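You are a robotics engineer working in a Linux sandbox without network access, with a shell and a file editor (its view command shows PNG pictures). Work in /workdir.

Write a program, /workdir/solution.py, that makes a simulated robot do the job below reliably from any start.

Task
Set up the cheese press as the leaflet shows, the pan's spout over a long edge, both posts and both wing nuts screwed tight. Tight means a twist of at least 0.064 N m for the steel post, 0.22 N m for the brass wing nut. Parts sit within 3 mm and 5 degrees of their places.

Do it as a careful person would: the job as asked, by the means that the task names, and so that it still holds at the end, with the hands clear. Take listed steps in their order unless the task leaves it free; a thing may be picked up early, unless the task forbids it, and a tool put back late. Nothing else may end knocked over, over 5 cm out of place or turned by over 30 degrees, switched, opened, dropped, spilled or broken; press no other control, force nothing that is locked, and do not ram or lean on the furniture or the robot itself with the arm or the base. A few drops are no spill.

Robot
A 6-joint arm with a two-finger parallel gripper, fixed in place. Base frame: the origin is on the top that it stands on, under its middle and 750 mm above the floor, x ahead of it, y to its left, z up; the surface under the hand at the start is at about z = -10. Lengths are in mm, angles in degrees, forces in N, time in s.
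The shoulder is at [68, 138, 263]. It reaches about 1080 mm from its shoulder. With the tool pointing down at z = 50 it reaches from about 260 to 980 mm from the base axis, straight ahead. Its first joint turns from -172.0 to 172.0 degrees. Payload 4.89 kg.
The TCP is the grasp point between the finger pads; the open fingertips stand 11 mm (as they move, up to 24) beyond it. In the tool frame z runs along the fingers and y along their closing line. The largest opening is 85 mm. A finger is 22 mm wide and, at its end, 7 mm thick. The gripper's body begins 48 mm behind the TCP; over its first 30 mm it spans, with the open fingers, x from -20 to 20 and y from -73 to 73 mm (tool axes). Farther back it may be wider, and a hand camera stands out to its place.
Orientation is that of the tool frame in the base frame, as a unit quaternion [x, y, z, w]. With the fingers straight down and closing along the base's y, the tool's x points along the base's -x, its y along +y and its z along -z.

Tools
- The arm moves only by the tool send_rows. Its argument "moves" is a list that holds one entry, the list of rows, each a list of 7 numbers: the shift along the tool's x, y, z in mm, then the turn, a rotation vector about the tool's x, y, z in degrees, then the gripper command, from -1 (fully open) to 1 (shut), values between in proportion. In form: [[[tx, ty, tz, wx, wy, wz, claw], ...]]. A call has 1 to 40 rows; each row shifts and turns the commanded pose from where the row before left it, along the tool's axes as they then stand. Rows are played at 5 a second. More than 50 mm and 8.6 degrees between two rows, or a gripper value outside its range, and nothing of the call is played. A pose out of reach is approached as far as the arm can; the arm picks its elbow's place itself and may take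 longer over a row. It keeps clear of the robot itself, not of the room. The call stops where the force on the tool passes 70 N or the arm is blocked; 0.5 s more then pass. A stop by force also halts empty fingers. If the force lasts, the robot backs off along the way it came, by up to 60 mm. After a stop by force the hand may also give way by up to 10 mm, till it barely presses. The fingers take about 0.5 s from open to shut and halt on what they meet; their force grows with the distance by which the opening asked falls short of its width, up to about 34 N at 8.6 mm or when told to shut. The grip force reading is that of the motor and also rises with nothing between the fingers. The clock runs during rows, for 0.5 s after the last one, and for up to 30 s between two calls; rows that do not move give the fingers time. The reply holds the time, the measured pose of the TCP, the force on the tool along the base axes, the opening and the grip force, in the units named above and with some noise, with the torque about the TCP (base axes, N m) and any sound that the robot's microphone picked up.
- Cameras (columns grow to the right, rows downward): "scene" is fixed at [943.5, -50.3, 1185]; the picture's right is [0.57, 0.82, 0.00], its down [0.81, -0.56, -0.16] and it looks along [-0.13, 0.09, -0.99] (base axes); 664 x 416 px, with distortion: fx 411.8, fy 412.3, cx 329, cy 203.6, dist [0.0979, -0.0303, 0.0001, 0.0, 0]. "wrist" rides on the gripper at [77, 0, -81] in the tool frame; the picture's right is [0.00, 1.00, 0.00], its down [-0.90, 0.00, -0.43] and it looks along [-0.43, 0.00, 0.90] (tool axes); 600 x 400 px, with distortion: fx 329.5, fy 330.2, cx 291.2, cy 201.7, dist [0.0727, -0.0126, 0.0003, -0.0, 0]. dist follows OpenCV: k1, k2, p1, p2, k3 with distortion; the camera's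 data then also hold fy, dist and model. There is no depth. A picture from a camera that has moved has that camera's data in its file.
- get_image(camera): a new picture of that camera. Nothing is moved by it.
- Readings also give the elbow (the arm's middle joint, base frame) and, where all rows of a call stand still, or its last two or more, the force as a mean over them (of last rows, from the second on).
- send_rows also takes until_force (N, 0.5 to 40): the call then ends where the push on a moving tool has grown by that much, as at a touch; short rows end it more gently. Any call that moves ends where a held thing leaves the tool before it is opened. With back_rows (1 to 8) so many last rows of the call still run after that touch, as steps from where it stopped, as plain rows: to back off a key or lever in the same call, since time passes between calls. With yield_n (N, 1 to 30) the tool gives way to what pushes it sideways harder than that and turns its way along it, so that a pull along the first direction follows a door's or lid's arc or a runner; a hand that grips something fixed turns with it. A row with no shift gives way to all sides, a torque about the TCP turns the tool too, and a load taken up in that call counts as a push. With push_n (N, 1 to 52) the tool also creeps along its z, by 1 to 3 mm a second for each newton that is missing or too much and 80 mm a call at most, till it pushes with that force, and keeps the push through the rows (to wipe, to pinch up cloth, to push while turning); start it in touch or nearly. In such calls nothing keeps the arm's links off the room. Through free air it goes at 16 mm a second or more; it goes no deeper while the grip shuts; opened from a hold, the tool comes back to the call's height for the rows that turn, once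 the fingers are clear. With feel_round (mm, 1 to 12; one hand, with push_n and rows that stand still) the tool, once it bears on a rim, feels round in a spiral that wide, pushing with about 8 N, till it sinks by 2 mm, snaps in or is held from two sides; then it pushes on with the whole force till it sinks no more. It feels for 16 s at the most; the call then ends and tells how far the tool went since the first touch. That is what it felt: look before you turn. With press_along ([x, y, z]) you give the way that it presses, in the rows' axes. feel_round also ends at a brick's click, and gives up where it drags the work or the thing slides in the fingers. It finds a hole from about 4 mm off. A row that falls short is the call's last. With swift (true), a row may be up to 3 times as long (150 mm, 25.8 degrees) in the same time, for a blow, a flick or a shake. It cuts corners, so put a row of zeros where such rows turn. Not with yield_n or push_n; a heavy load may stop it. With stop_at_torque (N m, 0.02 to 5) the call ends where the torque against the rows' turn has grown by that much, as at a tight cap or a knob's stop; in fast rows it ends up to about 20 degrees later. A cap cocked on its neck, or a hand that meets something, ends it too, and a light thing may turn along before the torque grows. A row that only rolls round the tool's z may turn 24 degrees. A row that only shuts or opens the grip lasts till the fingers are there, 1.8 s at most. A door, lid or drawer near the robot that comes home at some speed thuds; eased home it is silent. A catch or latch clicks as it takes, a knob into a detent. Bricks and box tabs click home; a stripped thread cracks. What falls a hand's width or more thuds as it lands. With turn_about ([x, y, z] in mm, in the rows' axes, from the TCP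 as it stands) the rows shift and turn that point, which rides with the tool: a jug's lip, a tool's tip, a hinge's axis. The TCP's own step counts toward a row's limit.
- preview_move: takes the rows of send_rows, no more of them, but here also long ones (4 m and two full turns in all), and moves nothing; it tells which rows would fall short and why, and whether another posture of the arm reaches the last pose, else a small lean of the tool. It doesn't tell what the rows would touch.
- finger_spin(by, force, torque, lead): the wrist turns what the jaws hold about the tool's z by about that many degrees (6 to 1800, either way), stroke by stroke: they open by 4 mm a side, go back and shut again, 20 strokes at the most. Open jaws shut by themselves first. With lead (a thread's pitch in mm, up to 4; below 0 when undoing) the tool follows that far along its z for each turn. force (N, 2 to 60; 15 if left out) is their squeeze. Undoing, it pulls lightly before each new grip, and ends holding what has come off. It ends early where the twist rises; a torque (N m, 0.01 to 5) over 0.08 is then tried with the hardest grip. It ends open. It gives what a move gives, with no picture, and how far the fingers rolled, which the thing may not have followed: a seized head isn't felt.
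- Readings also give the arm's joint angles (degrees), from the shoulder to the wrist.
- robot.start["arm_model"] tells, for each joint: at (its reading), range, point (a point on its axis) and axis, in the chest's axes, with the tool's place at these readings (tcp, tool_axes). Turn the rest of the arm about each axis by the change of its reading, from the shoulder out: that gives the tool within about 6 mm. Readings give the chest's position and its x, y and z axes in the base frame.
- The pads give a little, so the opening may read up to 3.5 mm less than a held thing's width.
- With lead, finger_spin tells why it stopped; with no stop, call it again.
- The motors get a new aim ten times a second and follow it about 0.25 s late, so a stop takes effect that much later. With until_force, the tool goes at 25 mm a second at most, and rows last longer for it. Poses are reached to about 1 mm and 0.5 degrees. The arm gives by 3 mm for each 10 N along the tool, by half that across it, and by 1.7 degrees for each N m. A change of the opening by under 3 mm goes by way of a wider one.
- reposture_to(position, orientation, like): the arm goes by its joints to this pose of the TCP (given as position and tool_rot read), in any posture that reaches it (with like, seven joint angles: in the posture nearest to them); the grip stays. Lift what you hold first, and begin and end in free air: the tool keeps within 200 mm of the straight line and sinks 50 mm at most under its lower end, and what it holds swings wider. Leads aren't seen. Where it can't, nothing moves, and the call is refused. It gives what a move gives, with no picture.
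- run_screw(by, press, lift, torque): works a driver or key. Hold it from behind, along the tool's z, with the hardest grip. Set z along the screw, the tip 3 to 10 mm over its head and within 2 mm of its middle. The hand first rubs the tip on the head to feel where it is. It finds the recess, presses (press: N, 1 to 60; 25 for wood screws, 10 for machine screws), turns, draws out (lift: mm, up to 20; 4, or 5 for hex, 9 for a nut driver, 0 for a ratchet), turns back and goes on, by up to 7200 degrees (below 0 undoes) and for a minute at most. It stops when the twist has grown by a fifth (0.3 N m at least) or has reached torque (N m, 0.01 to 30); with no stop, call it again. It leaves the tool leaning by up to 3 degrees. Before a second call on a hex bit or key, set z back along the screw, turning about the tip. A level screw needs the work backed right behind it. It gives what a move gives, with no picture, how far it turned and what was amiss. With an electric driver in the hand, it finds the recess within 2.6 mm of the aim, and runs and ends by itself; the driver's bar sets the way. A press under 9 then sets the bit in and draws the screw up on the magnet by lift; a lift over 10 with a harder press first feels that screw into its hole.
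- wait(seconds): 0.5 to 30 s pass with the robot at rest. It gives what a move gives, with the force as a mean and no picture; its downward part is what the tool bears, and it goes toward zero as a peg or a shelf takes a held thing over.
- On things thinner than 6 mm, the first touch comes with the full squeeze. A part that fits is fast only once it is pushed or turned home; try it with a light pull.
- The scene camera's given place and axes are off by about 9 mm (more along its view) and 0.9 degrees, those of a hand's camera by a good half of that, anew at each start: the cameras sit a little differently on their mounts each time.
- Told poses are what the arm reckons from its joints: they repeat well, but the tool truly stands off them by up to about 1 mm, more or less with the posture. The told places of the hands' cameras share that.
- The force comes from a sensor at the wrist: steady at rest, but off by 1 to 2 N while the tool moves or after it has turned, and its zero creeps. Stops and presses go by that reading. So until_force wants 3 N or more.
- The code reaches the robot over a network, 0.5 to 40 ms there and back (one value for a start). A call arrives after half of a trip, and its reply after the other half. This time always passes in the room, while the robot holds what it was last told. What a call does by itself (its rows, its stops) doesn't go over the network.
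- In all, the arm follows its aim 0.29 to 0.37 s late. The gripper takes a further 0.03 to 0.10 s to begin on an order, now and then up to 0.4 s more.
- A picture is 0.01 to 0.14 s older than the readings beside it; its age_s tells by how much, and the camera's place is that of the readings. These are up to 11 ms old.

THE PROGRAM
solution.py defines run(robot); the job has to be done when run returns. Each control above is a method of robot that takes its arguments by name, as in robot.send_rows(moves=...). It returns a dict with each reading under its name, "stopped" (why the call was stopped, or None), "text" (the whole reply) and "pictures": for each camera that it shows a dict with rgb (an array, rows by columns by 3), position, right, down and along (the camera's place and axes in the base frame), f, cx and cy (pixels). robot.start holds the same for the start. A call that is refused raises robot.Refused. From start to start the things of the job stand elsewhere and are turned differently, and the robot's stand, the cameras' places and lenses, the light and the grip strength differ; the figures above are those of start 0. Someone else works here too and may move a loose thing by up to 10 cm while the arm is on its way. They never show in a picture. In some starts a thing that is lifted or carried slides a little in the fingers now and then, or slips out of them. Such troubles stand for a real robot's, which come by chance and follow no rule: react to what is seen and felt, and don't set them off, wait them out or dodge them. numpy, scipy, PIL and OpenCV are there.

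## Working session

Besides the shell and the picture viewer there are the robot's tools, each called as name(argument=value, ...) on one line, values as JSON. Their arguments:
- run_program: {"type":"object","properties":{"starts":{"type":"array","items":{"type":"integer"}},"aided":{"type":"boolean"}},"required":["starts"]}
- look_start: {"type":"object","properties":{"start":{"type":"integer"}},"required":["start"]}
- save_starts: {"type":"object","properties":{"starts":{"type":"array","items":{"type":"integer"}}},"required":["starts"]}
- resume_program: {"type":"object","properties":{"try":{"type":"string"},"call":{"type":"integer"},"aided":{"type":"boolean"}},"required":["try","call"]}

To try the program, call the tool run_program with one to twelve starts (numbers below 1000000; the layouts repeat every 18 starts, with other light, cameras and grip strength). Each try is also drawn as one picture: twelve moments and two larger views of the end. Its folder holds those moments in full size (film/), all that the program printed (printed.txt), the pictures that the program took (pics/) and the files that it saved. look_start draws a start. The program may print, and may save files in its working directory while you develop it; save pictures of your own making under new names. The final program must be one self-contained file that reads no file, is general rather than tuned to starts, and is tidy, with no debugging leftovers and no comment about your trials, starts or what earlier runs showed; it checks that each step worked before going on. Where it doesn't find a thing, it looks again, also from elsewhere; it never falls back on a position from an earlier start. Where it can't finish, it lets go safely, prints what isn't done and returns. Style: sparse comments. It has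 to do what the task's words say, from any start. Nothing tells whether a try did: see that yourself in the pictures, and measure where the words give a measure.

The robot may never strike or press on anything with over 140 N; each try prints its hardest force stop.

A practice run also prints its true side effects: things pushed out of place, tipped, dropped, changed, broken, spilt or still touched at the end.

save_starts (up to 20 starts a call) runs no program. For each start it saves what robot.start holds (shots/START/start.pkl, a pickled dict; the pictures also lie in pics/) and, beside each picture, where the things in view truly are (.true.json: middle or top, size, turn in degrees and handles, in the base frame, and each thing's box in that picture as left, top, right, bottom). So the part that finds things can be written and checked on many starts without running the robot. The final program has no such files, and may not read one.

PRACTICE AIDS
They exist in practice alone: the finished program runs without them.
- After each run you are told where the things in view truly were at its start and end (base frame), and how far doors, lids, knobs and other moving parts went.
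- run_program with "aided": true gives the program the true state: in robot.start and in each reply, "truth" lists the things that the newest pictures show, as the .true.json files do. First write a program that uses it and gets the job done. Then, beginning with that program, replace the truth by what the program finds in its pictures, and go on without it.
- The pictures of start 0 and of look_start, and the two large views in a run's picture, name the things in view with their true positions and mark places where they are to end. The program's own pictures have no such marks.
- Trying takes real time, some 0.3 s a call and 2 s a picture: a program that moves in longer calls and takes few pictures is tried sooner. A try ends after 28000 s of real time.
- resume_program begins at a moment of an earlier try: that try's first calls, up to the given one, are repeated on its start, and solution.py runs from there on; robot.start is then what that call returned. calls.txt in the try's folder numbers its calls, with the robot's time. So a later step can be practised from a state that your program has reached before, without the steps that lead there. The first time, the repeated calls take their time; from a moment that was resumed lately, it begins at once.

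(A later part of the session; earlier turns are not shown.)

```bash
cd /workdir && cat src/c_arm.py; cat dev/alldrop.py; cat dev/log.py; cat dev/full.py; cat ex.py; cat lg.sh
```

```text
# ---------------------------------------------------------------- reach and clearance

Posture = namedtuple('Posture', 'azimuth bend roll links')
ROLL_RANGE = 170.0


class Kinematics:
    """The arm in its elbow-up posture, with its links as capsules."""

    def __init__(self, start):
        model = start['arm_model']
        points = np.array(model['point']) + start['chest position']
        side = np.array(model['axis'][1])
        flat = points - np.outer(points @ side, side)
        self.origin = points[0]
        self.offsets = (points[[1, 4, 5]] - points[0]) @ side
        self.upper, self.fore = norm(flat[3] - flat[1]), norm(flat[4] - flat[3])
        self.wrist = abs((points[6] - points[5]) @ model['axis'][5])
        self.hand = (np.add(model['tcp'], start['chest position']) - points[5]) @ model['axis'][6]

    def shoulder(self, azimuth):
        return self.origin, self.origin + (self.offsets[0] + 20) * np.array([-sin(azimuth), cos(azimuth), 0]), 60

    def posture(self, tool):
        knuckle = tool[:3, 3] - self.hand * tool[:3, 2] - self.origin
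        radial = knuckle[:2] @ knuckle[:2] - self.offsets[2] ** 2
        if radial < 200 ** 2:
            return None
        azimuth = atan(knuckle[1], knuckle[0]) - atan(self.offsets[2], np.sqrt(radial))
        out, side = np.array([[cos(azimuth), sin(azimuth), 0], [-sin(azimuth), cos(azimuth), 0]])
        if abs(side @ tool[:3, 2]) > sin(65):
            return None
        wrist = knuckle - self.offsets[2] * side - self.wrist * unit(Z * (out @ tool[:3, 2]) - out * tool[2, 2])
        fold = (wrist @ wrist - self.upper ** 2 - self.fore ** 2) / (2 * self.upper * self.fore)
        if not cos(156) < fold < cos(12):
            return None
        bend = np.degrees(np.arccos(fold))
        rise = atan(wrist[2], wrist @ out) + atan(self.fore * sin(bend), self.upper + self.fore * cos(bend))
        elbow = self.upper * (out * cos(rise) + Z * sin(rise))
        a, b, c = np.outer(self.offsets, side)
        links = [(a, elbow + a, 50), (elbow + 25 * side, elbow + a + 10 * side, 55),
                 (elbow + b, wrist + b, 41), (wrist, wrist + 2 * b, 61), (wrist - 15 * side, wrist + c, 40),
                 (wrist + c, knuckle, 42), (knuckle - 20 * tool[:3, 2], knuckle + 90 * tool[:3, 2], 40)]
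        roll = atan(side @ tool[:3, 0], side @ tool[:3, 1])
        links = [(p + self.origin, q + self.origin, r) for p, q, r in links]
        return Posture(azimuth, bend, roll, [(*self.shoulder(azimuth)[:2], 55)] + links)

    def clearance(self, tool, boxes, cloud, floor):
        """The least gap that arm and hand leave to the cloud; far below zero if out of reach."""
        posture = self.posture(tool)
        if posture is None or abs(posture.roll) > ROLL_RANGE:
            return -999.0
        gap = lowest(tool, PALM) - floor
        if not len(cloud):
            return gap
        top = cloud[:, 2].max()
        for p, q, radius in posture.links:
            low = min(p[2], q[2]) - radius
            gap = min(gap, low - floor)
            if low - 40 < top:
                near = cloud[cloud[:, 2] > low - 40] - p
                along = (near @ (q - p) / ((q - p) @ (q - p))).clip(0, 1)
                gap = min(gap, norm(near - along[:, None] * (q - p)).min() - radius)
        local = (cloud - tool[:3, 3]) @ tool[:3, :3]
        corners = np.vstack([box.corners for box in boxes])
        local = local[((local > corners.min(0) - 30) & (local < corners.max(0) + 30)).all(1)]
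        return min([gap, 30.0] + [box.distance(local).min() for box in boxes if len(local)])

    def unwound(self, tool):
        """The tool's lean as a rotation vector, and its yaw as the last joint has to wind it."""
        bow = swing(-Z, tool[:3, 2])
        yaw = heading(turn(-bow) @ tool) + 180
        posture = self.posture(tool)
        about = posture.azimuth - posture.roll if posture else 0.0
        return np.array([*tool[:3, 3], *bow[:2], about + wrap(yaw - about)])

    def between(self, start, end, step, angle, ease=False):
        a, b = self.unwound(start), self.unwound(end)
        count = int(np.ceil(max(norm(b[:3] - a[:3]) / step, (norm(b[3:5] - a[3:5]) + abs(b[5] - a[5])) / angle, 0.1)))
        pace = np.ones(count)
        if ease and count > 1:
            pace = np.array([0.3, 0.7, *pace[2:], 0.7, 0.3])
        states = a + np.cumsum(pace)[:, None] / pace.sum() * (b - a)
        return [shift(*s[:3]) @ turn([s[3], s[4], 0]) @ downward(s[5]) for s in states]


_pick, _install = Job.pick, Job.install
def _dropping_pick(job, kind, side):
    arm = job.arm
    if not hasattr(job, 'rng'):
        job.rng, job.orig, job.done = np.random.default_rng(int(os.getcwd().split('start')[-1].split('_')[0])), arm.play, set()
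    rng = job.rng
    left = [int(rng.uniform(8, 52)) if (kind, side) not in job.done and rng.random() < CHANCE.get(kind, 0) else 9999]
    job.done.add((kind, side))
    def play(poses, hold=0, **o):
        if job.load and arm.held_width and len(poses) >= left[0] and not o:
            n, left[0] = max(left[0], 1), 9999
            claws = [1.0] * n + [float(1 - 2 * (arm.opening + 3) / 85)] * 3
            ps = (poses + [poses[-1]] * 3)[:n + 3]
            rows = [[*map(float, (inverse(a) @ b)[:3, 3]), *map(float, rotation_between(a, b)), c] for a, b, c in zip([arm.tool, *ps], ps, claws)]
            for first in range(0, len(rows), 40):
                arm.call('send_rows', moves=[rows[first:first + 40]])
            arm.held_width = None
            raise Trouble(f'DROP at {(inverse(job.bed.pose) @ ps[n - 1] @ job.held)[:3, 3].round()}')
        if job.load:
            left[0] -= len(poses)
            if left[0] < 0:
                left[0] = 9999
        return job.orig(poses, hold, **o)
    arm.play = play
    _pick(job, kind, side)


def _stopping_install(job, kind, side):
    if kind == LAST:
        raise Lost('enough')
    _install(job, kind, side)


Job.pick, Job.install = _dropping_pick, _stopping_install
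CHANCE, LAST = dict(pan=.5, mold=.4, follower=.5, pusher=.5, bar=.6, spring=.5, yoke=.6, washer=.5, nut=.5), None
Job.tighten_nuts = lambda job: None


import pickle, time, os, json
np.set_printoptions(precision=1, suppress=True, linewidth=200)
NAMES = {'marble press bed': 'bed', 'drip pan': 'pan', 'cheese mold': 'mold', 'follower disc': 'follower', 'pusher block': 'pusher',
         'maple press bar': 'bar', 'coil spring': 'spring', 'walnut yoke': 'yoke', 'brass washer': 'washer', 'steel post': 'post',
         'brass wing nut': 'nut', 'cheese press leaflet': 'leaflet'}
STD = {'text', 'truth', 'pictures', 'position', 'tool_rot', 'contact_force', 'torque', 'opening', 'finger_force', 'joint angles', 'elbow',
       'chest position', 'chest axes', 'time_s', "joints allow a turn about the tool's z of", 'mean force'}


class Logged:
    def __init__(self, robot):
        self.r, self.start, self.Refused, self.last = robot, robot.start, robot.Refused, robot.start
        self.n = 0
        self.f = open('log.txt', 'w')
        self.truth = robot.start.get('truth', [])
        self.job = None
        pickle.dump(robot.start, open('start.pkl', 'wb'))

    def say(self, *a):
        print(*a, file=self.f, flush=True)

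    def __getattr__(self, name):
        def call(**kw):
            import sys
            out = getattr(self.r, name)(**kw)
            self.n += 1
            fr, st = sys._getframe(1), []
            while fr and fr.f_code.co_name != 'run':
                st.append(fr.f_code.co_name); fr = fr.f_back
            st = [s for s in st if s not in ('call', 'play', 'wrist_view', 'wrapped')][:3]
            if name == 'get_image':
                self.truth = out.get('truth', [])
                o = dict(out, last={k: v for k, v in self.last.items() if k not in ('pictures', 'truth')}, stack=st)
                j = self.job
                if j:
                    o['state'] = j.dev_state()
                o['pictures'] = {c: dict(p, rgb=cv2.imencode('.png', p['rgb'])[1]) for c, p in out['pictures'].items()}
                pickle.dump(o, open(f'p{self.n:04d}.pkl', 'wb'))
                self.say(self.n, 'PIC', kw['camera'], '<'.join(st))
            elif name == 'preview_move':
                if 'fall short' in out['text']:
                    self.say('  ## preview', '<'.join(st), out['text'][:200])
            else:
                self.last = out
                ex = ' '.join(f'{k[:40]}={str(v)[:70]}' for k, v in out.items() if k not in STD and v is not None and not k.startswith('stopped in'))
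                self.say(self.n, out.get('time_s'), '<'.join(st), *[f'{k}={v}' for k, v in kw.items() if k != 'moves'],
                         str([out.get('position'), 'F', out.get('mean force', out.get('contact_force')), 'tz', out['torque'][2], 'o', out['opening'], 'j6', out['joint angles'][6]]).replace(', ', ' ').replace("'", '')[1:-1], ex)
            return out
        return call


def run(robot):
    import traceback
    robot = Logged(robot)
    job = Job(robot)
    robot.job = job
    job.dev_state = lambda: dict(things=[(t.kind, t.pose.copy(), t.fitted) for t in job.things], mount=job.arm.camera.mount.copy(), table=job.table,
                                 held=job.held, load=job.load.kind if job.load else None)
    g = globals()
    t0 = time.process_time()

    def true_of(kind, pose):
        c = []
        for t in robot.truth:
            if NAMES.get(t['name']) == kind:
                P = shift(*t['centre'][:2], t['foot_top_z'][0]) @ turn(Z * t['yaw'])
                c.append((P @ shift(0, 11.5 * (kind == 'pan')), t['tilt']))
        if not c:
            return ''
        P, tl = min(c, key=lambda a: apart(a[0], pose))
        return f'ERR {pose[:3, 3] - P[:3, 3]} yaw {wrap(heading(pose) - heading(P), 180):.1f} tilt {tl}'

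    last = {}

    def spy(name):
        f = g[name]
        def wrapped(*a, **k):
            r = f(*a, **k)
            last.setdefault(name, []).append(r)
            return r
        g[name] = wrapped
    spy('fit'); spy('judge'); spy('best_of')

    def hook(name, after):
        f = getattr(job, name)
        def wrapped(*a, **k):
            last.clear()
            before = dict(held=job.held, bed=job.bed.pose if job.bed else None, things=list(job.things))
            r = None
            try:
                r = f(*a, **k)
                return r
            finally:
                try:
                    robot.say('  ##', name, after(r, before, *a), f'cpu {time.process_time() - t0:.0f}')
                except Exception as e:
                    robot.say('  ##', name, 'hook failed', repr(e))
        setattr(job, name, wrapped)
    sc = lambda s: f'{s.score:.2f}/{s.seen:.2f}'
    hook('pinpoint', lambda r, b, t, v: f"{t.kind} {sc(max(last['fit'], key=lambda s: s.score))} {t.pose[:3, 3]} {true_of(t.kind, t.pose)}")
    hook('lower', lambda r, b, seat, h, *a: f"{r} to {h} {(job.arm.tool @ job.held - seat)[:3, 3]} tilt {tilt(job.arm.tool @ job.held):.1f}")
    hook('scan', lambda r, b, *a: [f'{t.kind} {t.pose[:3, 3]} {true_of(t.kind, t.pose)[:24]}' for t in job.things if t not in b['things']])
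    hook('slabs', lambda r, b, v, k, *a: f"{k} {[sc(s) for s in r[:3]]} {r[0].pose[:3, 3]} {heading(r[0].pose):.1f} {true_of(k, r[0].pose)}")
    hook('measure_bed', lambda r, b: f"{job.bed.pose[:3, 3]} {true_of('bed', job.bed.pose)} mount {(inverse(MOUNT) @ job.arm.camera.mount)[:3, 3]}")
    hook('track_bed', lambda r, b, v: f"{r} {sc(last['fit'][0])} d {(last['fit'][0].pose - b['bed'])[:2, 3]} {heading(last['fit'][0].pose) - heading(b['bed']):.2f} {true_of('bed', job.bed.pose)}")
    hook('track_load', lambda r, b, v, tr: f"{job.load.kind} {sc(last['judge'][1])} slid {sc(last['best_of'][-1])} d {(job.held - b['held'])[:3, 3]} {rotation_between(inverse(job.held), inverse(b['held']))} {true_of(job.load.kind, job.load.pose)}")
    spy('spout_bearing')
    hook('inspect', lambda r, b, t, s, *a: f"{t.kind} {sc(last['fit'][-1])} off {(last['fit'][-1].pose - job.bed.pose @ shift(s * 95, 0, 25 + t.part.seat))[:3, 3]} {true_of(t.kind, t.pose)} {r} {last.get('spout_bearing', '')}")
    hook('choose', lambda r, b, k, s: f"{k} {s} at {r[0].pose[:3, 3]} lean {lean(r[0].pose @ r[1].hold):.0f} {np.array(job.kinematics.posture(r[0].pose @ r[1].hold)[:3])} in {lean(r[1].hold):.0f} w {r[1].part.width} c {r[1].cost:.0f}")
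    hook('enter', lambda r, b, seat: f"{r} {(job.arm.tool @ job.held - seat)[:3, 3]}")
    hook('free_place_for_leaflet', lambda r, b: f"{(r - job.leaflet.pose)[:2, 3]} {heading(r) - heading(job.leaflet.pose):.0f}")
    def near(kind, pose):
        c = [(norm(apply(pose, SHAPES[kind].middle) - t['centre']), t['tilt']) for t in robot.truth if NAMES.get(t['name']) == kind]
        return 'e%.0f T%d' % min(c) if c else '-'
    hook('locate', lambda r, b, k, v, *a: f"{k} views {len(v)} " + '; '.join(f'{sc(s)} t{tilt(s.pose):.0f} {near(k, s.pose)}' for s in r[:4]))
    hook('polish', lambda r, b, k, *a: f"{k} {sc(r)} t{tilt(r.pose):.0f} {near(k, r.pose)}")
    hook('aim_wings', lambda r, b, n, v: f"{sc(last['best_of'][-1])} was {sc(last['fit'][9])} d {wrap(heading(last['fit'][9].pose) - heading(n.pose), 180):.0f} {true_of('nut', n.pose)}")
    hook('gauge_nut', lambda r, b, s: f"{s} {r:.1f} {sc(last['best_of'][-1])} d {(last['best_of'][-1].pose - job.fitted['nut', s].pose)[:3, 3]}")
    hook('wrench_foot', lambda r, b, p: f"{r}")
    import builtins
    g['print'] = lambda *a, **k: builtins.print(*a, **k) if 'file' in k else (builtins.print(f'[{robot.n}]', *a), robot.say('  !!', *a))
    try:
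        job.assemble()
    except (Trouble, Lost, robot.Refused) as trouble:
        print(f'Stopped: {trouble}')
    except Exception:
        print(traceback.format_exc()[-900:])
    print('Not done: ' + ', '.join(job.undone()) if job.undone() else 'done', f'cpu {time.process_time() - t0:.0f}')
from drops import *
class R:
    def preview_move(self, moves): assert len(moves[0])<=40; return dict(text='ok')
def job_at(run,n,count=3):
    run='runs/'+run
    ns=[k for k in sorted(int(f[-8:-4]) for f in glob.glob(run+'/p*.pkl')) if k<=n][-count:]
    st=pickle.load(open(f'{run}/p{ns[-1]:04d}.pkl','rb'))['state']
    r=R(); r.start=pickle.load(open(run+'/start.pkl','rb')); j=Job(r); j.table=st['table']
    for a,P,f in st['things']:
        t=Thing(a,P); t.fitted=f; j.things.append(t)
    j.bed=j.loose('bed')[0]
    for t in j.things:
        if t.fitted: j.fitted[t.kind,int(np.sign(round(apply(inverse(j.bed.pose),t.middle)[0]/95)))]=t
    return j,load(run,Camera(st['mount']),ns)
def target(vs):
    A=np.zeros((3,3)); b=np.zeros(3)
    for v in vs:
        d=(v.carrier@MOUNT)[:3,:3]@GAZE; M=np.eye(3)-np.outer(d,d); A+=M; b+=M@(v.carrier@MOUNT)[:3,3]
    return np.linalg.solve(A,b)
def exam(j,vs,k):
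    f=j.ranked(k,[j.polish(k,s,vs) for s in j.locate(k,vs,target(vs),30+0.4*SHAPES[k].radius)[:3]],0)
    return f[0] if f else None
if __name__=='__main__':
    ims=[]
    for a in sys.argv[1:]:
        run,n,k=a.split(':'); j,vs=job_at(run,int(n)); s=exam(j,vs,k); sh=SHAPES[k]
        print(a,round(s.score,2),apply(s.pose,sh.middle),s.pose[:3,2],[round(judge([v],sh,s.pose).score,2) for v in vs])
        pickle.dump(s.pose,open(f'/tmp/{a}.pkl','wb'))
        for v,it in zip(vs,([(sh,s.pose)],[],[])): ims.append(crop(v,apply(s.pose,sh.middle),it,int(25+1.1*sh.radius),300))
    mont(ims,'v/a.png',3,1)
#!/bin/bash
# lg.sh run from to  : log lines between calls
awk -v a=$2 -v b=$3 '/^[0-9]/{n=$1} n>=a && n<=b' runs/$1/log.txt | sed -E 's/ cpu [0-9]+//; s/<install//; s/<<lambda>//; s/stopped=stopped in row ([0-9]+): /STOP r\1 /; s/; the commanded.*//; s/until_force/uf/' | cut -c1-${4:-170}
```

```bash
cd /workdir && cat src/a_shapes.py
```

```text
"""Assembles the cheese press: posts, pan, mold, follower, pusher, bar, springs, yoke, washers, nuts.

Lengths are in mm and angles in degrees. Poses are 4x4 matrices in the base frame; a part's own
frame has its origin in the middle of its underside.
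"""
from collections import namedtuple
from contextlib import suppress
from functools import lru_cache
from itertools import chain, islice, permutations, product

import cv2
import numpy as np
from scipy.spatial import KDTree
from scipy.spatial.transform import Rotation

X, Y, Z = np.eye(3)
SIDEWAYS = X, -X, Y, -Y
BOARD, BED_TOP, POST_SPAN = 8.0, 25.0, 95.0


class Trouble(Exception):
    """A step did not work out."""


class Lost(Exception):
    """The job cannot be finished."""


# ---------------------------------------------------------------- geometry

def sin(angle):
    return np.sin(np.radians(angle))


def cos(angle):
    return np.cos(np.radians(angle))


def atan(y, x):
    return np.degrees(np.arctan2(y, x))


def wrap(angle, period=360.0):
    return (angle + period / 2) % period - period / 2


def norm(v):
    return np.linalg.norm(v, axis=-1)


def unit(v):
    return v / (norm(v)[..., None] + 1e-12)


def shift(x=0.0, y=0.0, z=0.0):
    pose = np.eye(4)
    pose[:3, 3] = x, y, z
    return pose


def turn(vector):
    pose = np.eye(4)
    pose[:3, :3] = cv2.Rodrigues(np.radians(np.asarray(vector, float)))[0]
    return pose


def inverse(pose):
    return np.linalg.inv(pose)


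def apply(pose, points):
    return np.asarray(points) @ pose[:3, :3].T + pose[:3, 3]


def nudged(pose, by, spin=(0, 0, 0)):
    """The pose shifted along, and turned on the spot about, the base axes."""
    out = turn(spin) @ pose
    out[:3, 3] = pose[:3, 3] + by
    return out


def rotation_between(a, b):
    return Rotation.from_matrix(a[:3, :3].T @ b[:3, :3]).as_rotvec(degrees=True)


def swing(a, b):
    """The shortest rotation vector that takes direction a to direction b."""
    axis = np.cross(a, b)
    return unit(axis) * atan(norm(axis), a @ b)


def heading(pose):
    return atan(pose[1, 0], pose[0, 0])


def tilt(pose):
    return atan(norm(pose[:2, 2]), pose[2, 2])


def upright(pose):
    return shift(*pose[:3, 3]) @ turn(Z * heading(pose))


def lean(tool):
    return 180.0 - tilt(tool)


def apart(a, b, axes=3):
    return norm(a[:axes, 3] - b[:axes, 3])


def downward(yaw, pitch=0.0):
    """Tool orientation; a positive pitch swings the fingertips toward the camera's side."""
    return turn(Z * yaw) @ turn(Y * (180.0 + pitch))


def segment(a, b, step):
    count = int(np.clip(round(norm(b - a) / step), 1, 26))
    points = a + (np.arange(count)[:, None] + 0.5) / count * (b - a)
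    return np.hstack([points, np.tile(unit(b - a), (count, 1))])


def slab(start, ray, low, high):
    ray = np.where(abs(ray) < 1e-9, 1e-9, ray)
    a, b = (low - start) / ray, (high - start) / ray
    return np.minimum(a, b), np.maximum(a, b)


def stretch(near, far):
    """The share of a ray, which runs from 0 to 1, that lies between near and far."""
    return np.maximum(far.clip(0, 1) - near.clip(0, 1), 0)


class Tube:
    """An upright cylinder with an optional bore; with no height it is a mere circle."""

    def __init__(self, radius, bottom, top, bore=0.0, at=(0.0, 0.0)):
        self.radius, self.bottom, self.top, self.bore = radius, bottom, top, bore
        self.at = np.array([*at, 0.0])

    def ring(self, radius, z, step):
        angle = np.linspace(0, 360, max(12, int(2 * np.pi * radius / step)), endpoint=False)
        out = np.column_stack([cos(angle), sin(angle), 0 * angle])
        return np.hstack([self.at + radius * out + Z * z, np.cross(Z, out)])

    def edges(self, step):
        return [self.ring(r, z, step) for r in (self.radius, self.bore) if r for z in {self.bottom, self.top}]

    def limbs(self, eye, step):
        toward = (eye - self.at) * [1, 1, 0]
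        if self.top == self.bottom or norm(toward) <= self.radius * 1.01:
            return []
        near = self.radius / norm(toward)
        side = np.array([-toward[1], toward[0], 0]) / norm(toward) * np.sqrt(1 - near ** 2)
        feet = [self.at + self.radius * (near * unit(toward) + s * side) for s in (-1, 1)]
        return [segment(foot + Z * self.bottom, foot + Z * self.top, step) for foot in feet]

    def skin(self, step):
        levels = np.linspace(self.bottom, self.top, int((self.top - self.bottom) / step) + 2)
        rings = [(self.radius, z) for z in levels] + [(r, self.top) for r in np.arange(self.bore, self.radius, step)]
        return np.vstack([self.ring(r, z, step)[::1 if r > 8 else 2, :3] for r, z in rings])

    def crossed(self, start, ray):
        near, far = slab(start[:, 2], ray[:, 2], self.bottom, self.top)
        p, d = start[:, :2] - self.at[:2], ray[:, :2]
        a, b, c = (d * d).sum(1) + 1e-12, (p * d).sum(1), (p * p).sum(1)

        def within(radius):
            root = np.sqrt(np.maximum(b * b - a * (c - radius ** 2), 0))
            return stretch(np.maximum(near, (-root - b) / a), np.minimum(far, (root - b) / a))
        return within(self.radius) - within(self.bore)


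class Circle(Tube):
    """A level circle that counts for more than its length."""

    def __init__(self, radius, z):
        super().__init__(radius, z, z)

    def edges(self, step):
        return [self.ring(self.radius, self.top, step / 3)]


class Box:
    def __init__(self, xs, ys, zs, frame=np.eye(4)):
        self.low, self.high = np.sort(np.array([xs, ys, zs], float)).T
        self.frame, self.back = frame, inverse(frame)
        self.corners = apply(frame, list(product(*zip(self.low, self.high))))

    def edges(self, step):
        return [segment(self.corners[i], self.corners[i | bit], step)
                for i in range(8) for bit in (1, 2, 4) if not i & bit]

    def limbs(self, eye, step):
        return []

    def skin(self, step):
        ticks = [np.linspace(a, b, int((b - a) / (2.5 * step)) + 2) for a, b in zip(self.low, self.high)]
        return np.vstack([apply(self.frame, list(product(*ticks))), np.vstack(self.edges(step))[:, :3]])

    def crossed(self, start, ray):
        near, far = slab(apply(self.back, start), ray @ self.frame[:3, :3], self.low, self.high)
        return stretch(near.max(1), far.min(1))

    def distance(self, points):
        local = apply(self.back, points)
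        out = np.maximum(self.low - local, local - self.high)
        return norm(np.maximum(out, 0)) + np.minimum(out.max(-1), 0)


class Plate:
    """A convex outline in the xz plane, with a thickness along y."""

    def __init__(self, outline, thickness):
        self.ring = np.insert(np.array(outline, float), 1, 0, axis=1)
        self.sides = list(zip(self.ring, np.roll(self.ring, 1, 0)))
        self.half = Y * thickness / 2
        normals = unit(np.cross(self.ring - np.roll(self.ring, 1, 0), Y))
        normals *= np.sign(normals[0] @ (self.ring[0] - self.ring.mean(0)))
        self.normals = np.vstack([normals, Y, -Y])
        self.reaches = np.append((normals * self.ring).sum(1), [thickness / 2] * 2)

    def edges(self, step):
        return [segment(a + face, b + face, step) for a, b in self.sides for face in (self.half, -self.half)]

    def limbs(self, eye, step):
        return []

    def skin(self, step):
        return np.vstack([self.ring + self.half, self.ring - self.half])

    def crossed(self, start, ray):
        pace = ray @ self.normals.T + 1e-9
        meets = (self.reaches - start @ self.normals.T) / pace
        return stretch(np.where(pace < 0, meets, 0).max(1), np.where(pace > 0, meets, 1).min(1))


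class Wire:
    def __init__(self, start, end):
        self.start, self.end = np.array(start, float), np.array(end, float)

    def edges(self, step):
        return [segment(self.start, self.end, step)]

    def limbs(self, eye, step):
        return []

    def crossed(self, start, ray):
        return np.zeros(len(start))


class Shape:
    """A union of solids. Edges are rows of a point and the edge's direction there."""

    def __init__(self, step, *solids):
        self.step, self.solids = step, solids
        self.edges = np.vstack([e for solid in solids for e in solid.edges(step)])
        self.bounds = Box(*zip(self.edges[:, :3].min(0), self.edges[:, :3].max(0)))
        self.height = self.bounds.high[2]
        self.middle = Z * self.height / 2
        self.radius = norm(self.edges[:, :3] - self.middle).max()
        self._skin = None

    @property
    def skin(self):
        if self._skin is None:
            self._skin = np.vstack([solid.skin(max(8.0, 1.2 * self.step)) for solid in self.solids])
        return self._skin

    def hides(self, pose, points, eye, depth=0.6):
        back = inverse(pose)
        start = apply(back, points)
        ray = apply(back, eye) - start
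        return sum(solid.crossed(start, ray) for solid in self.solids) * norm(ray) > depth

    def holds(self, pose, points):
        start = apply(inverse(pose), points)
        return sum(solid.crossed(start, 0.1 + 0 * start) for solid in self.solids) > 0.5

    def outline(self, pose, eye):
        """The edges seen from the eye, in the shape's frame."""
        eye = apply(inverse(pose), eye)
        edges = np.vstack([self.edges] + [e for solid in self.solids for e in solid.limbs(eye, self.step)])
        return edges[~self.hides(np.eye(4), edges[:, :3], eye)]


def bar_shape(width, height):
    holes = [Tube(5.8, z, z, at=(x, 0)) for x in (-POST_SPAN, POST_SPAN) for z in (0, height)]
    return Shape(1.6, Box((-115, 115), (-width / 2, width / 2), (0, height)), *holes)


def fingertip(opening):
    """How far the fingertips stand beyond the TCP."""
    return np.sqrt(57.15 ** 2 - (opening / 2 - 6) ** 2) - 33.15


def pinch(spot, yaw, pitch, width, drop):
    """The tool pose that has the spot between the pads, with the fingers reaching drop below it."""
    slope = abs(sin(pitch))
    inset = min(11, 0.5 * drop / (slope + 1e-9))
    contact = np.array([-np.sign(pitch) * (11 - inset), 0, fingertip(width) - (drop - inset * slope) / cos(pitch)])
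    return shift(*spot) @ downward(yaw, pitch) @ shift(*-contact)


def lowest(pose, boxes):
    return min(apply(pose, box.corners)[:, 2].min() for box in boxes)


@lru_cache
def finger_boxes(opening):
    half, tip = opening / 2, fingertip(opening)
    spans = [(11, 0, 7, 38, 0), (11, 5, 18, 72, 5), (14, 10, 36, 72, 38), (18, 25, max(50, 73 - half), 90, 52)]
    return [Box((-x, x), (side * (half + a), side * min(half + b, 75)), (tip - c, tip - d))
            for x, a, b, c, d in spans for side in (-1, 1)]


PALM = [Box((-20, 20), (-55, 55), (-78, -48)), Box((-40, 40), (-55, 55), (-150, -78)),
        Box((40, 102), (-24, 24), (-125, -70))]
FINGERS = Shape(0.5, *[Wire(*np.array(ends) * [1, side, 1]) for side in (-1, 1) for ends in (
    [(11, 44.2, -25), (11, 44.2, 6)], [(11, 49.35, -25), (11, 49.35, 0)],
    [(-11, 42.75, -20), (-11, 42.75, 6)], [(-7, 42.6, 10.4), (7, 42.6, 10.4)],
    [(11, 44.6, -26.85), (11, 48.6, -26.85)], [(10.2, 43.6, 8.3), (10.2, 48, 8.3)])])
WING = np.array([(8.5, 2), (19, 5), (22.5, 17.5), (20.7, 21.7), (13, 21.7), (8.5, 12)])
CARD = shift(0, -96.5, 0) @ turn(X * 60)
SPOUT = Shape(1.5, *[Box((s * 8.5, s * 11), (-88, -64), (1, 13)) for s in (-1, 1)])
HOLLOW = Shape(3, Circle(13.7, 0))
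SHAPES = {
    'bed': Shape(5, Box((-125, 125), (-75, 75), (0, BED_TOP - 1.5)),
                 *[Tube(4, BED_TOP, 38, at=(x, 0)) for x in (-POST_SPAN, POST_SPAN)],
                 *[Tube(2.5, BED_TOP, 33, at=at) for at in product((-34.5, 34.5), (-60, 60))]),
    'post': Shape(2.5, Tube(10, 0, 40.5), Tube(4.8, 40.5, 184), Circle(4.9, 139), Circle(4.2, 185)),
    'pan': Shape(5, Tube(65, 0, 20, bore=61.3), Tube(60.5, 0, 4),
                 *[Tube(2.2, 4, 10, at=at) for at in product((-38, 38), (-38, 38))], *SPOUT.solids),
    'mold': Shape(5, Tube(50, 0, 70, bore=47), Tube(47, 0, 42)),
    'follower': Shape(4, Tube(46, 0, 10), Tube(13, 10, 34)),
    'pusher': Shape(3, Tube(24, 0, 45)),
    'bar': bar_shape(36, 16),
    'spring': Shape(1.8, Tube(9.8, 0.5, 31, bore=6.8)),
    'yoke': bar_shape(30, 12),
    'washer': Shape(1.5, Tube(13, 0, 5, bore=5.35)),
    'nut': Shape(1.5, Tube(9.5, 0, 12, bore=5), *[Plate(WING * [s, 1], 4) for s in (-1, 1)]),
    'leaflet': Shape(10, Box((-210, 210), (0, 306), (-1.5, 1.5), CARD)),
}
```

```bash
cd /workdir && cat src/b_vision.py; cat drops.py; cat t9.py; cat t.py
```

```text
# ---------------------------------------------------------------- vision

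MOUNT = shift(77, 0, -81.5) @ turn(Y * -25.48) @ turn(Z * 90)
Sighting = namedtuple('Sighting', 'pose score seen')


def told_pose(picture):
    pose = shift(*picture['position'])
    axes = np.column_stack([picture['right'], picture['down'], picture['along']])
    pose[:3, :3] = Rotation.from_matrix(axes).as_matrix()
    return pose


def sample(image, pixels):
    grid = np.asarray(pixels, np.float32).reshape(len(pixels), -1, 2)
    values = cv2.remap(image, grid, None, cv2.INTER_LINEAR, borderMode=cv2.BORDER_REPLICATE)
    return values.reshape(*np.shape(pixels)[:-1], *image.shape[2:])


def edge_field(image, grain):
    """Per pixel, the edge normal's doubled angle as a vector whose length tends to 1 at clear edges."""
    gx, gy = (cv2.Scharr(image, cv2.CV_32F, *order) / 32 for order in ((1, 0), (0, 1)))
    xx, yy, xy = (gx * gx).mean(2), (gy * gy).mean(2), (gx * gy).mean(2)
    return np.dstack([xx - yy, 2 * xy]) / (xx + yy + np.float32(grain ** 2))[..., None]


class Camera:
    def __init__(self, mount):
        self.mount = mount


class View:
    """A picture with the pose of what carries its camera, and the boxes there that block it."""

    def __init__(self, picture, carrier, camera, blinds=()):
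        self.picture, self.carrier, self.camera, self.rgb = picture, carrier, camera, picture['rgb']
        self.focal = np.array([picture['f'], picture.get('fy', picture['f'])])
        self.centre = np.array([picture['cx'], picture['cy']])
        self.lens = picture.get('dist', np.zeros(5))
        self.image = cv2.GaussianBlur(np.sqrt(self.rgb.astype(np.float32) + 40) * 28, (0, 0), 0.6)
        self.free = np.zeros(self.rgb.shape[:2], np.float32)
        self.free[4:-3, 3:-3] = 1
        for box in blinds:
            points = apply(carrier, box.skin(8))
            pixels = self.project(points[apply(inverse(self.pose), points)[:, 2] > 20])
            if len(pixels) > 2:
                cv2.fillConvexPoly(self.free, cv2.convexHull(pixels.clip(-3000, 3000).astype(np.int32)), 0)
        self.free = cv2.erode(self.free, np.ones((5, 5)))
        slope = np.sqrt((np.diff(self.image, axis=0)[:, 1:] ** 2 + np.diff(self.image, axis=1)[1:] ** 2).mean(2))
        self.grain = 1.2 + 1.2 * np.percentile(slope, 40)
        self.field = edge_field(self.image, self.grain)

    @property
    def pose(self):
        return self.carrier @ self.camera.mount

    @property
    def eye(self):
        return self.pose[:3, 3]

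    def project(self, points, mount_change=None):
        pose = self.pose if mount_change is None else self.pose @ mount_change
        local = (points - pose[:3, 3]) @ pose[:3, :3]
        x, y = np.moveaxis(local[..., :2] / np.maximum(local[..., 2:], 1e-3), -1, 0).clip(-9, 9)
        k1, k2, p1, p2 = self.lens[:4]
        r = np.minimum(x * x + y * y, 1.6)
        gain = 1 + k1 * r + k2 * r * r + 2 * p1 * y + 2 * p2 * x
        return np.stack([x * gain + p2 * r, y * gain + p1 * r], -1) * self.focal + self.centre

    def shows(self, points):
        return sample(self.free, self.project(points)) > 0.5

    def visible(self, shape, pose, others):
        """The shape's edges that this picture can show, and their share of its outline."""
        edges = shape.outline(pose, self.eye)
        points = apply(pose, edges[:, :3])
        keep = self.shows(points)
        for other, place in others:
            keep &= ~other.hides(place, points, self.eye, 2.0)
        return edges[keep], keep.mean()

    def trace(self, edges, pose, reach, mount_change=None):
        """For each model edge: its pixel, its normal, the way to the picture's edge and that edge's clarity."""
        points = apply(pose, edges[:, :3])
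        pixels = self.project(points, mount_change)
        along = unit(self.project(points + 0.3 * edges[:, 3:] @ pose[:3, :3].T, mount_change) - pixels)
        normal = along[:, ::-1] * [1, -1]
        steps = np.arange(-reach - 1, reach + 1.1, 0.5)
        line = pixels[:, None] + steps[:, None] * normal[:, None]
        profile = sum(sample(self.image, line + k * along[:, None]) for k in (-1, 0, 1)) / 3
        slope = np.sqrt(((profile[:, 2:] - profile[:, :-2]) ** 2).mean(2))
        left, mid, right = slope[:, :-2], slope[:, 1:-1], slope[:, 2:]
        doubled = np.column_stack([normal[:, 0] ** 2 - normal[:, 1] ** 2, 2 * normal[:, 0] * normal[:, 1]])
        clarity = (sample(self.field, line[:, 2:-2]) * doubled[:, None]).sum(2).clip(0) * (mid >= left) * (mid > right)
        ways = steps[2:-2] + (0.25 * (right - left) / np.maximum(2 * mid - left - right, 1e-6)).clip(-0.3, 0.3)
        best = np.arange(len(edges)), (clarity * mid ** 0.25 * np.exp(-(ways / reach) ** 2)).argmax(1)
        return pixels, normal, ways[best], clarity[best]


def adjust(tracks, spread, reaches):
    """Robust least squares on the distances between model edges and picture edges.

    A track is (view, shape, place, others), where place maps the parameters to the shape's pose
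    and to a change of the camera's mount. spread is how far each parameter is expected to move.
    """
    spread = np.array(spread, float)
    values = np.zeros(len(spread))
    for reach in reaches:
        normal_matrix, pull = np.diag(spread ** -2.0), -values / spread ** 2
        for view, shape, place, others in tracks:
            pose, change = place(values)
            edges, _ = view.visible(shape, pose, others)
            if len(edges) < 6:
                continue
            pixels, normal, way, clarity = view.trace(edges, pose, reach, change)
            moved = [place(values + d) for d in np.eye(len(values)) * 0.02]
            slopes = np.column_stack([((view.project(apply(p, edges[:, :3]), c) - pixels) * normal).sum(1) / 0.02
                                      for p, c in moved])
            weight = clarity ** 2 / (1 + (way / (0.4 * reach)) ** 2) ** 2
            normal_matrix += slopes.T * weight @ slopes
            pull += slopes.T @ (weight * way)
        values += np.linalg.solve(normal_matrix, pull)
    return values


def judge(views, shape, pose, others=(), upright_weight=1.0):
    """How well the picture that agrees least bears the pose out."""
    scores, shares = [], []
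    for view in views:
        edges, share = view.visible(shape, pose, others)
        shares.append(share)
        if len(edges) >= 10:
            _, normal, way, clarity = view.trace(edges, pose, 2)
            weights = normal ** 2 @ [upright_weight, 1] + 1e-9
            scores.append(np.average(clarity * np.exp(-(way / 1.3) ** 2), weights=weights))
    return Sighting(pose, min(scores, default=0.0), max(shares))


def best_of(sightings):
    return max(sightings, key=lambda sighting: sighting.score)


def paleness(view, shape, pose):
    """The share of a slab's upper outline along which it is paler than its surroundings."""
    face = shape.solids[0]
    ring = apply(pose, face.corners[[1, 3, 7, 5]])
    points = np.vstack([segment(a, b, 10)[:, :3] for a, b in zip(ring, np.roll(ring, 1, 0))])
    points = points[view.shows(points)]
    if len(points) < 10:
        return 0.0
    outward = unit(points - ring.mean(0))
    inside, outside = (sample(view.image[..., 2], view.project(points + way * outward)) for way in (-8, 12))
    return np.mean(inside > 1.07 * outside)


def spout_bearing(views, pose):
    """How far from where the pan's pose has it a grey tongue sticks out over the wood; None if none does."""
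    angles = np.arange(-180, 180, 2.0)
    patch = np.array(list(product((-7, 0, 7, -22, 22), (-74, -79, -84), [5])))
    points = np.vstack([apply(pose @ turn(Z * angle), patch) for angle in angles])
    contrasts = []
    for view in views:
        colour = sample(view.image, view.project(points))
        grey = (colour[:, 2] / colour[:, 0]).reshape(-1, 5, 3).mean(2)
        shown = view.shows(points).reshape(len(angles), -1).all(1)
        contrasts.append(shown * (grey[:, :3].mean(1) - grey[:, 3:].max(1)))
    contrast = np.max(contrasts, 0)
    return angles[contrast.argmax()] if contrast.max() > 0.09 else None


def steely(view, pose):
    """The share of a post's length along which it is greyer than what lies on both sides of it."""
    axis = apply(pose, np.outer(np.linspace(5, 180, 24), Z))
    side = 16 * unit(np.cross(pose[:3, 2], view.eye - axis))
    colour = sample(view.image, view.project(np.array([axis, axis - side, axis + side])))
    grey = colour[..., 2] / colour[..., 0]
    return np.mean(grey[0] > grey[1:].max(0) + 0.04)


def ribbed(view, pose):
    """How clearly coils run across the flank of a spring."""
    flank = 8.5 * unit(apply(inverse(pose), view.eye) * [1, 1, 0])
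    pixels = view.project(apply(pose, flank + np.outer(np.linspace(2, 30, 30), Z)))
    x, y = unit(pixels[-1] - pixels[0])
    return np.mean(sample(view.field, pixels) @ [x * x - y * y, 2 * x * y])


def hollow(view, pose):
    """Above zero if the pusher's socket shows in its underside, below zero if it shows in its top."""
    facing = unit(view.eye - apply(pose, 22.5 * Z)) @ pose[:3, 2]
    return -np.sign(facing) * (abs(facing) > 0.25) * judge([view], HOLLOW, pose @ shift(z=45 * (facing > 0))).score


CUES = {'post': steely, 'spring': ribbed, 'pusher': hollow}


def fit(views, shape, pose, others=(), spread=(5, 5, 1, 0, 0, 5), reaches=(4, 3, 3, 2, 2, 2), frame=None):
    """Refines a pose by shifts along and turns about the frame's axes (by default the base's, at the shape)."""
    frame = shift(*apply(pose, shape.middle)) if frame is None else frame
    free, local = np.flatnonzero(spread), inverse(frame) @ pose

    def place(values):
        full = np.zeros(6)
        full[free] = values
        return frame @ shift(*full[:3]) @ turn(full[3:]) @ local, None
    values = adjust([(view, shape, place, others) for view in views], np.array(spread)[free], reaches)
    return judge(views, shape, place(values)[0], others)


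def search(view, shape, stances, centre, span, count=6):
    """The likeliest poses for a shape that stands in one of the stances within span of the centre."""
    eye = view.eye
    level = np.mean([apply(stance, shape.middle)[2] for stance in stances])
    depth = eye[2] - level
    pitch = max(norm(eye - [*centre[:2], level]) / view.focal[0], 0.5, shape.radius / 80)
    top = max(apply(stance, shape.bounds.corners)[:, 2].max() for stance in stances)
    if eye[2] - top < 40:
        return []
    margin = span + max(abs(apply(stance, shape.bounds.corners)[:, :2]).max() for stance in stances)
    limits = np.array([(centre[:2] + s * margin - eye[:2]) * depth / (eye[2] - z)
                       for s in (-1, 1) for z in (top, 2 * level - top)]).clip(-2.5 * depth, 2.5 * depth)
    corner = limits.min(0)
    xs, ys = (np.arange(a, b + 4 * pitch, pitch) for a, b in zip(corner, limits.max(0)))
    pixels = view.project(eye + np.dstack([*np.meshgrid(xs, ys), np.full((len(ys), len(xs)), -depth)]))
    blur = 0.4 * norm(pixels[len(ys) // 2, len(xs) // 2] - pixels[len(ys) // 2, len(xs) // 2 + 1])
    field = edge_field(sample(cv2.GaussianBlur(view.image, (0, 0), np.clip(blur, 0.2, 3)), pixels), 1.3 * view.grain)
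    bins = np.array([cv2.dilate((field @ np.float32([cos(45 * k), sin(45 * k)])).clip(0) ** 2, np.ones((2, 2)))
                     for k in range(8)])
    bins = np.where(sample(view.free, pixels) > 0.5, bins - 0.4 * np.roll(bins, 4, 0), np.float32(0.15))

    stride = 1.5 * pitch
    ticks = np.arange(-span, span + stride, stride)
    tile = max(8, int(depth * (0.12 if top - level > 50 else 0.35) / stride))
    tiles = np.array_split(np.arange(len(ticks)), -(-len(ticks) // tile))
    scores = np.zeros((len(ticks), len(ticks)), np.float32)
    chosen = np.zeros(scores.shape, int)
    for rows, columns in product(tiles, tiles):
        gx, gy = centre[0] + ticks[columns], centre[1] + ticks[rows]
        probes = list(product(gx[::max(1, len(gx) // 3)], gy[::max(1, len(gy) // 3)], [level]))
        if not view.shows(np.array(probes)).any():
            continue
        window = np.s_[rows[0]:rows[-1] + 1, columns[0]:columns[-1] + 1]
        for index, stance in enumerate(stances):
            edges = shape.outline(shift(gx.mean(), gy.mean()) @ stance, eye)
            edges = edges[np.linspace(0, len(edges) - 1, min(len(edges), 80)).astype(int)]
            points, tangents = apply(stance, edges[:, :3]) - eye, edges[:, 3:] @ stance[:3, :3].T
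            flat = tangents[:, :2] - (points[:, :2] + [gx.mean(), gy.mean()]) * tangents[:, 2:] / points[:, 2:]
            which = np.round(atan(flat[:, 0], -flat[:, 1]) / 22.5).astype(int) % 8
            gain = -depth / points[:, 2:]
            ix = (((points[:, :1] + gx) * gain - corner[0]) / pitch + 1).astype(np.int32).clip(0, len(xs) - 1)
            iy = (((points[:, 1:2] + gy) * gain - corner[1]) / pitch + 1).astype(np.int32).clip(0, len(ys) - 1)
            found = bins.take(((which[:, None] * len(ys) + iy) * len(xs))[:, :, None] + ix[:, None, :]).mean(0)
            chosen[window][found > scores[window]] = index
            scores[window] = np.maximum(scores[window], found)
    poses, gap = [], max(2, int(0.2 * min(shape.radius, 60) / stride))
    while len(poses) < count and scores.max() > 0.17:
        row, column = np.unravel_index(scores.argmax(), scores.shape)
        poses.append(shift(centre[0] + ticks[column], centre[1] + ticks[row]) @ stances[chosen[row, column]])
        scores[max(0, row - gap):row + gap + 1, max(0, column - gap):column + gap + 1] = 0
    return poses


def finger_view(views):
    """The mean of pictures taken with the hand wide open, in which little but the fingers stays sharp."""
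    return View({**views[0].picture, 'rgb': np.mean([view.rgb for view in views], 0)}, np.eye(4), views[0].camera)


def calibrate_roughly(views):
    """Shifts the hand camera's mount to where the fingers look as they do."""
    view = finger_view(views)
    view.camera.mount = MOUNT
    ticks = np.linspace(-12, 12, 31)
    offsets = np.array(list(product(ticks, ticks, 2 * ticks))) @ MOUNT[:3, :3].T
    edges = FINGERS.edges[::2]
    pixels = view.project(edges[:, :3] + offsets[:, None])
    ax, ay = np.moveaxis(unit(view.project(edges[:, :3] + edges[:, 3:] + offsets[:, None]) - pixels), -1, 0)
    field = sample(cv2.GaussianBlur(edge_field(view.image, 8), (0, 0), 1.5) * view.free[..., None], pixels)
    agreement = (field[..., 0] * (ay * ay - ax * ax) - field[..., 1] * 2 * ax * ay).mean(1)
    view.camera.mount = shift(*-offsets[agreement.argmax()]) @ MOUNT
    calibrate(views)


def calibrate(views, bed=None):
    """Refines the mount on the fingers, and on the bed if its pose is roughly known; gives the bed's pose."""
    def change(values):
        return shift(*values[:3]) @ turn(values[3:6])

    def place(values):
        return nudged(bed, values[6:9], Z * values[9]), change(values)
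    tracks = [(finger_view(views), FINGERS, lambda values: (np.eye(4), change(values)), ())]
    tracks += [(view, SHAPES['bed'], place, ()) for view in views if bed is not None]
    best = adjust(tracks, [3] * 3 + [0.5] * 3 + [9] * 3 + [3], (5, 4, 4, 3, 3, 2, 2, 2))
    views[0].camera.mount = views[0].camera.mount @ change(best)
    return None if bed is None else place(best)[0]
from off import *
import re
def drops():
    for run in sorted(glob.glob('runs/016_start*')):
        for l in open(run+'/log.txt'):
            m=re.match(r'  DROP (\w+) \w+ (\d+) .*tilt (\d+) .* at (\[.*\]) yaw (.*)',l)
            if m:
                n=int(m[2]); st=pickle.load(open(f'{run}/p{n:04d}.pkl','rb'))['state']
                ns=[n]
                for k in range(n+1,n+12):
                    f=f'{run}/p{k:04d}.pkl'
                    if os.path.exists(f):
                        if pickle.load(open(f,'rb'))['stack'][:2]!=['look','_assemble'] or len(ns)==4: break
                        ns.append(k)
                yield dict(run=run,kind=m[1],n=n,ns=ns,tilt=int(m[3]),c=np.array(eval(m[4])),yaw=float(m[5]),st=st)
def crop(v,c,items,r=45,size=300):
    s=size/(2*r); p=v.project(np.array([c]))[0]
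    M=np.array([[s,0,size/2-s*p[0]],[0,s,size/2-s*p[1]]])
    im=cv2.warpAffine(v.rgb[...,::-1].copy(),M,(size,size),flags=cv2.INTER_CUBIC)
    for sh,P in items:
        e,_=v.visible(sh,P,())
        for q in (v.project(apply(P,e[:,:3]))*s+M[:,2] if len(e) else []): cv2.circle(im,(int(q[0]*16),int(q[1]*16)),14,(255,0,0),-1,cv2.LINE_AA,4)
    return im
if __name__=='__main__': pickle.dump(list(drops()),open('drops.pkl','wb'))
from off import *
import json
LEAF={6:(365,28,93),10:(384,-143,104),11:(311,305,30),12:(363,321,51)}
class R:
    def preview_move(self, moves): assert len(moves[0])<=40; return dict(text='ok')
for s in map(int,sys.argv[1:]):
    r=R(); r.start=pickle.load(open(f'shots/{s}/start.pkl','rb'))
    T=truth(json.load(open(f'shots/{s}/pics/000_scene.true.json'))['things'])
    j=Job(r); j.things=[Thing(k,P) for k,P in T]; j.bed=j.loose('bed')[0]; j.table=j.bed.pose[2,3]
    if s in LEAF: j.things.append(Thing('leaflet',shift(*LEAF[s][:2],j.table)@turn(Z*LEAF[s][2])))
    j.leaflet=j.loose('leaflet')[0]; j.rib_heading=heading(j.loose('bar')[0].pose)
    print(s,end=' '); tm=0; j.leaflet.pose=j.free_place_for_leaflet()
    for k,p in PARTS.items():
        for side in p.sides:
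            th,(_,h,_)=j.choose(k,side)
            tool=nudged(th.pose@h,Z*30); j.load=th; j.held=inverse(h)
            j.arm.reply=dict(position=tool[:3,3],tool_rot=Rotation.from_matrix(tool[:3,:3]).as_quat(),opening=p.width)
            c,sp=j.best_spin(k,side,inverse(h),j.cloud(th))
            goal=nudged(j.seat(k,side)@turn(Z*sp)@h,Z*(p.mouth-p.seat+30)); ways=list(j.low_ways(goal))
            got=[]; j.arm.follow=lambda w,*a,**kw: got.append(w)
            t=time.time(); j.go(goal,ways=ways); tm=max(tm,time.time()-t)
            i=[n for n,w in enumerate(ways) if w is got[0]]
            rows=sum(len(j.kinematics.between(a,b,26,8,True)) for a,b in zip([tool,*got[0]],got[0]))
            print('%s:%s/%d'%(k[:3],i[0] if i else '-',rows),end=' ')
            j.load=None; th.pose=j.seat(k,side)@shift(z=-5*(k=='post'))@turn(Z*sp);th.fitted=True;j.fitted[k,side]=th
    print(round(tm,1),flush=True)
from off import *
import json
LEAF={6:(365,28,93),10:(384,-143,104),11:(311,305,30),12:(363,321,51)}
class R:
    def preview_move(self, moves): assert len(moves[0])<=40; return dict(text='ok')
for s in map(int,sys.argv[1:]):
    r=R(); r.start=pickle.load(open(f'shots/{s}/start.pkl','rb'))
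    T=truth(json.load(open(f'shots/{s}/pics/000_scene.true.json'))['things'])
    j=Job(r); j.things=[Thing(k,P) for k,P in T]; j.bed=j.loose('bed')[0]; j.table=j.bed.pose[2,3]
    if s in LEAF: j.things.append(Thing('leaflet',shift(*LEAF[s][:2],j.table)@turn(Z*LEAF[s][2])))
    j.leaflet=j.loose('leaflet')[0]; j.rib_heading=heading(j.loose('bar')[0].pose)
    t=time.time();g=j.free_place_for_leaflet();print(s,'leaflet',(g-j.leaflet.pose)[:2,3],round(heading(g)-heading(j.leaflet.pose)),round(time.time()-t),end=' ');j.leaflet.pose=g
    for k,p in PARTS.items():
        for side in p.sides:
            try: th,(_,h,_)=j.choose(k,side)
            except Trouble: print(k,'FAIL',end=' ');continue
            tool=th.pose@h; po=j.kinematics.posture(tool); gap=j.kinematics.clearance(tool,PALM,j.cloud(th),j.table+8)
            c,sp=j.best_spin(k,side,inverse(h),j.cloud(th))
            if lean(tool)>1 or gap<24 or c>8: print('%s[l%d b%d r%d g%d c%d]'%(k,round(lean(tool)),po.bend,po.roll,gap,c),end=' ')
            th.pose=j.seat(k,side)@shift(z=-5*(k=='post'))@turn(Z*sp);th.fitted=True;j.fitted[k,side]=th
    print(round(time.time()-t),flush=True)
```

```bash
cd /workdir && ls runs | tail -30; grep -n '!!' runs/024_start88/log.txt | cut -c1-150 | head -40; grep -c preview runs/024_start88/log.txt; grep -n preview runs/024_start88/log.txt | head -5 | cut -c1-300
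```

```text
021_start125
021_start126
021_start127
021_start128
021_start129
021_start130
021_start131
022_start120
023_start54
023_start55
023_start56
023_start57
023_start58
023_start61
023_start62
023_start63
023_start64
023_start66
024_start72
024_start73
024_start74
024_start75
024_start76
024_start79
024_start80
024_start81
024_start82
024_start84
024_start85
024_start88
39:  !! fitting the post: it left the fingers
221:  !! fitting the pan: it left the fingers
326:  !! fitting the follower: it left the fingers
397:  !! fitting the pusher: DROP at [-228.   92.   43.]
468:  !! fitting the bar: DROP at [ 267. -138.  240.]
539:  !! fitting the spring: DROP at [ 52. 136.  55.]
646:  !! fitting the spring: the fingers did not close on it
911:  !! fitting the spring: there is no place to look from
2747:  !! fitting the spring: there is no way to grip it
2820:  !! fitting the washer: DROP at [-95. 136. 248.]
2905:  !! fitting the washer: DROP at [ 96.   0. 240.]
2940:  !! fitting the nut: it left the fingers
3036:  !! Not done: tightening the nuts cpu 610
1956
734:  ## preview reaches<route<go would fall short: row 1, 2, 3, 4, 5, 6, 7, 8, 9, 10, 11, 12, 13, 14, 15, 16, 17, 18, 19 (row 1: the arm would meet the robot's body; short by 1.0 mm and 8.0 degrees; another posture of the arm reaches
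735:  ## preview reaches<route<go would fall short: row 2, 3, 4, 5, 6, 7, 8, 9, 10, 11, 12, 13, 14, 15, 16, 17, 18, 19, 20 (row 2: the arm would meet the robot's body; short by 1.0 mm and 8.0 degrees; another posture of the arm reache
736:  ## preview reaches<route<go would fall short: row 3, 4, 5, 6, 7, 8, 9, 10, 11, 12, 13, 14, 15, 16, 17, 18, 19, 20, 21, 22 (row 3: the arm would meet the robot's body; short by 1.0 mm and 8.0 degrees; another posture of the arm r
737:  ## preview reaches<route<go would fall short: row 2, 3, 4, 5, 6, 7, 8, 9, 10, 11, 12, 13, 14, 15, 16, 17, 18, 19, 20, 21, 22, 23 (row 2: the arm would meet the robot's body; short by 13.0 mm and 0.0 degrees; another posture of t
738:  ## preview reaches<route<go would fall short: row 2, 3, 4, 5, 6, 7, 8, 9, 10, 11, 12, 13, 14, 15, 16, 17, 18, 19, 20, 21, 22 (row 2: the arm would meet the robot's body; short by 3.0 mm and 8.0 degrees; another posture of the ar
```

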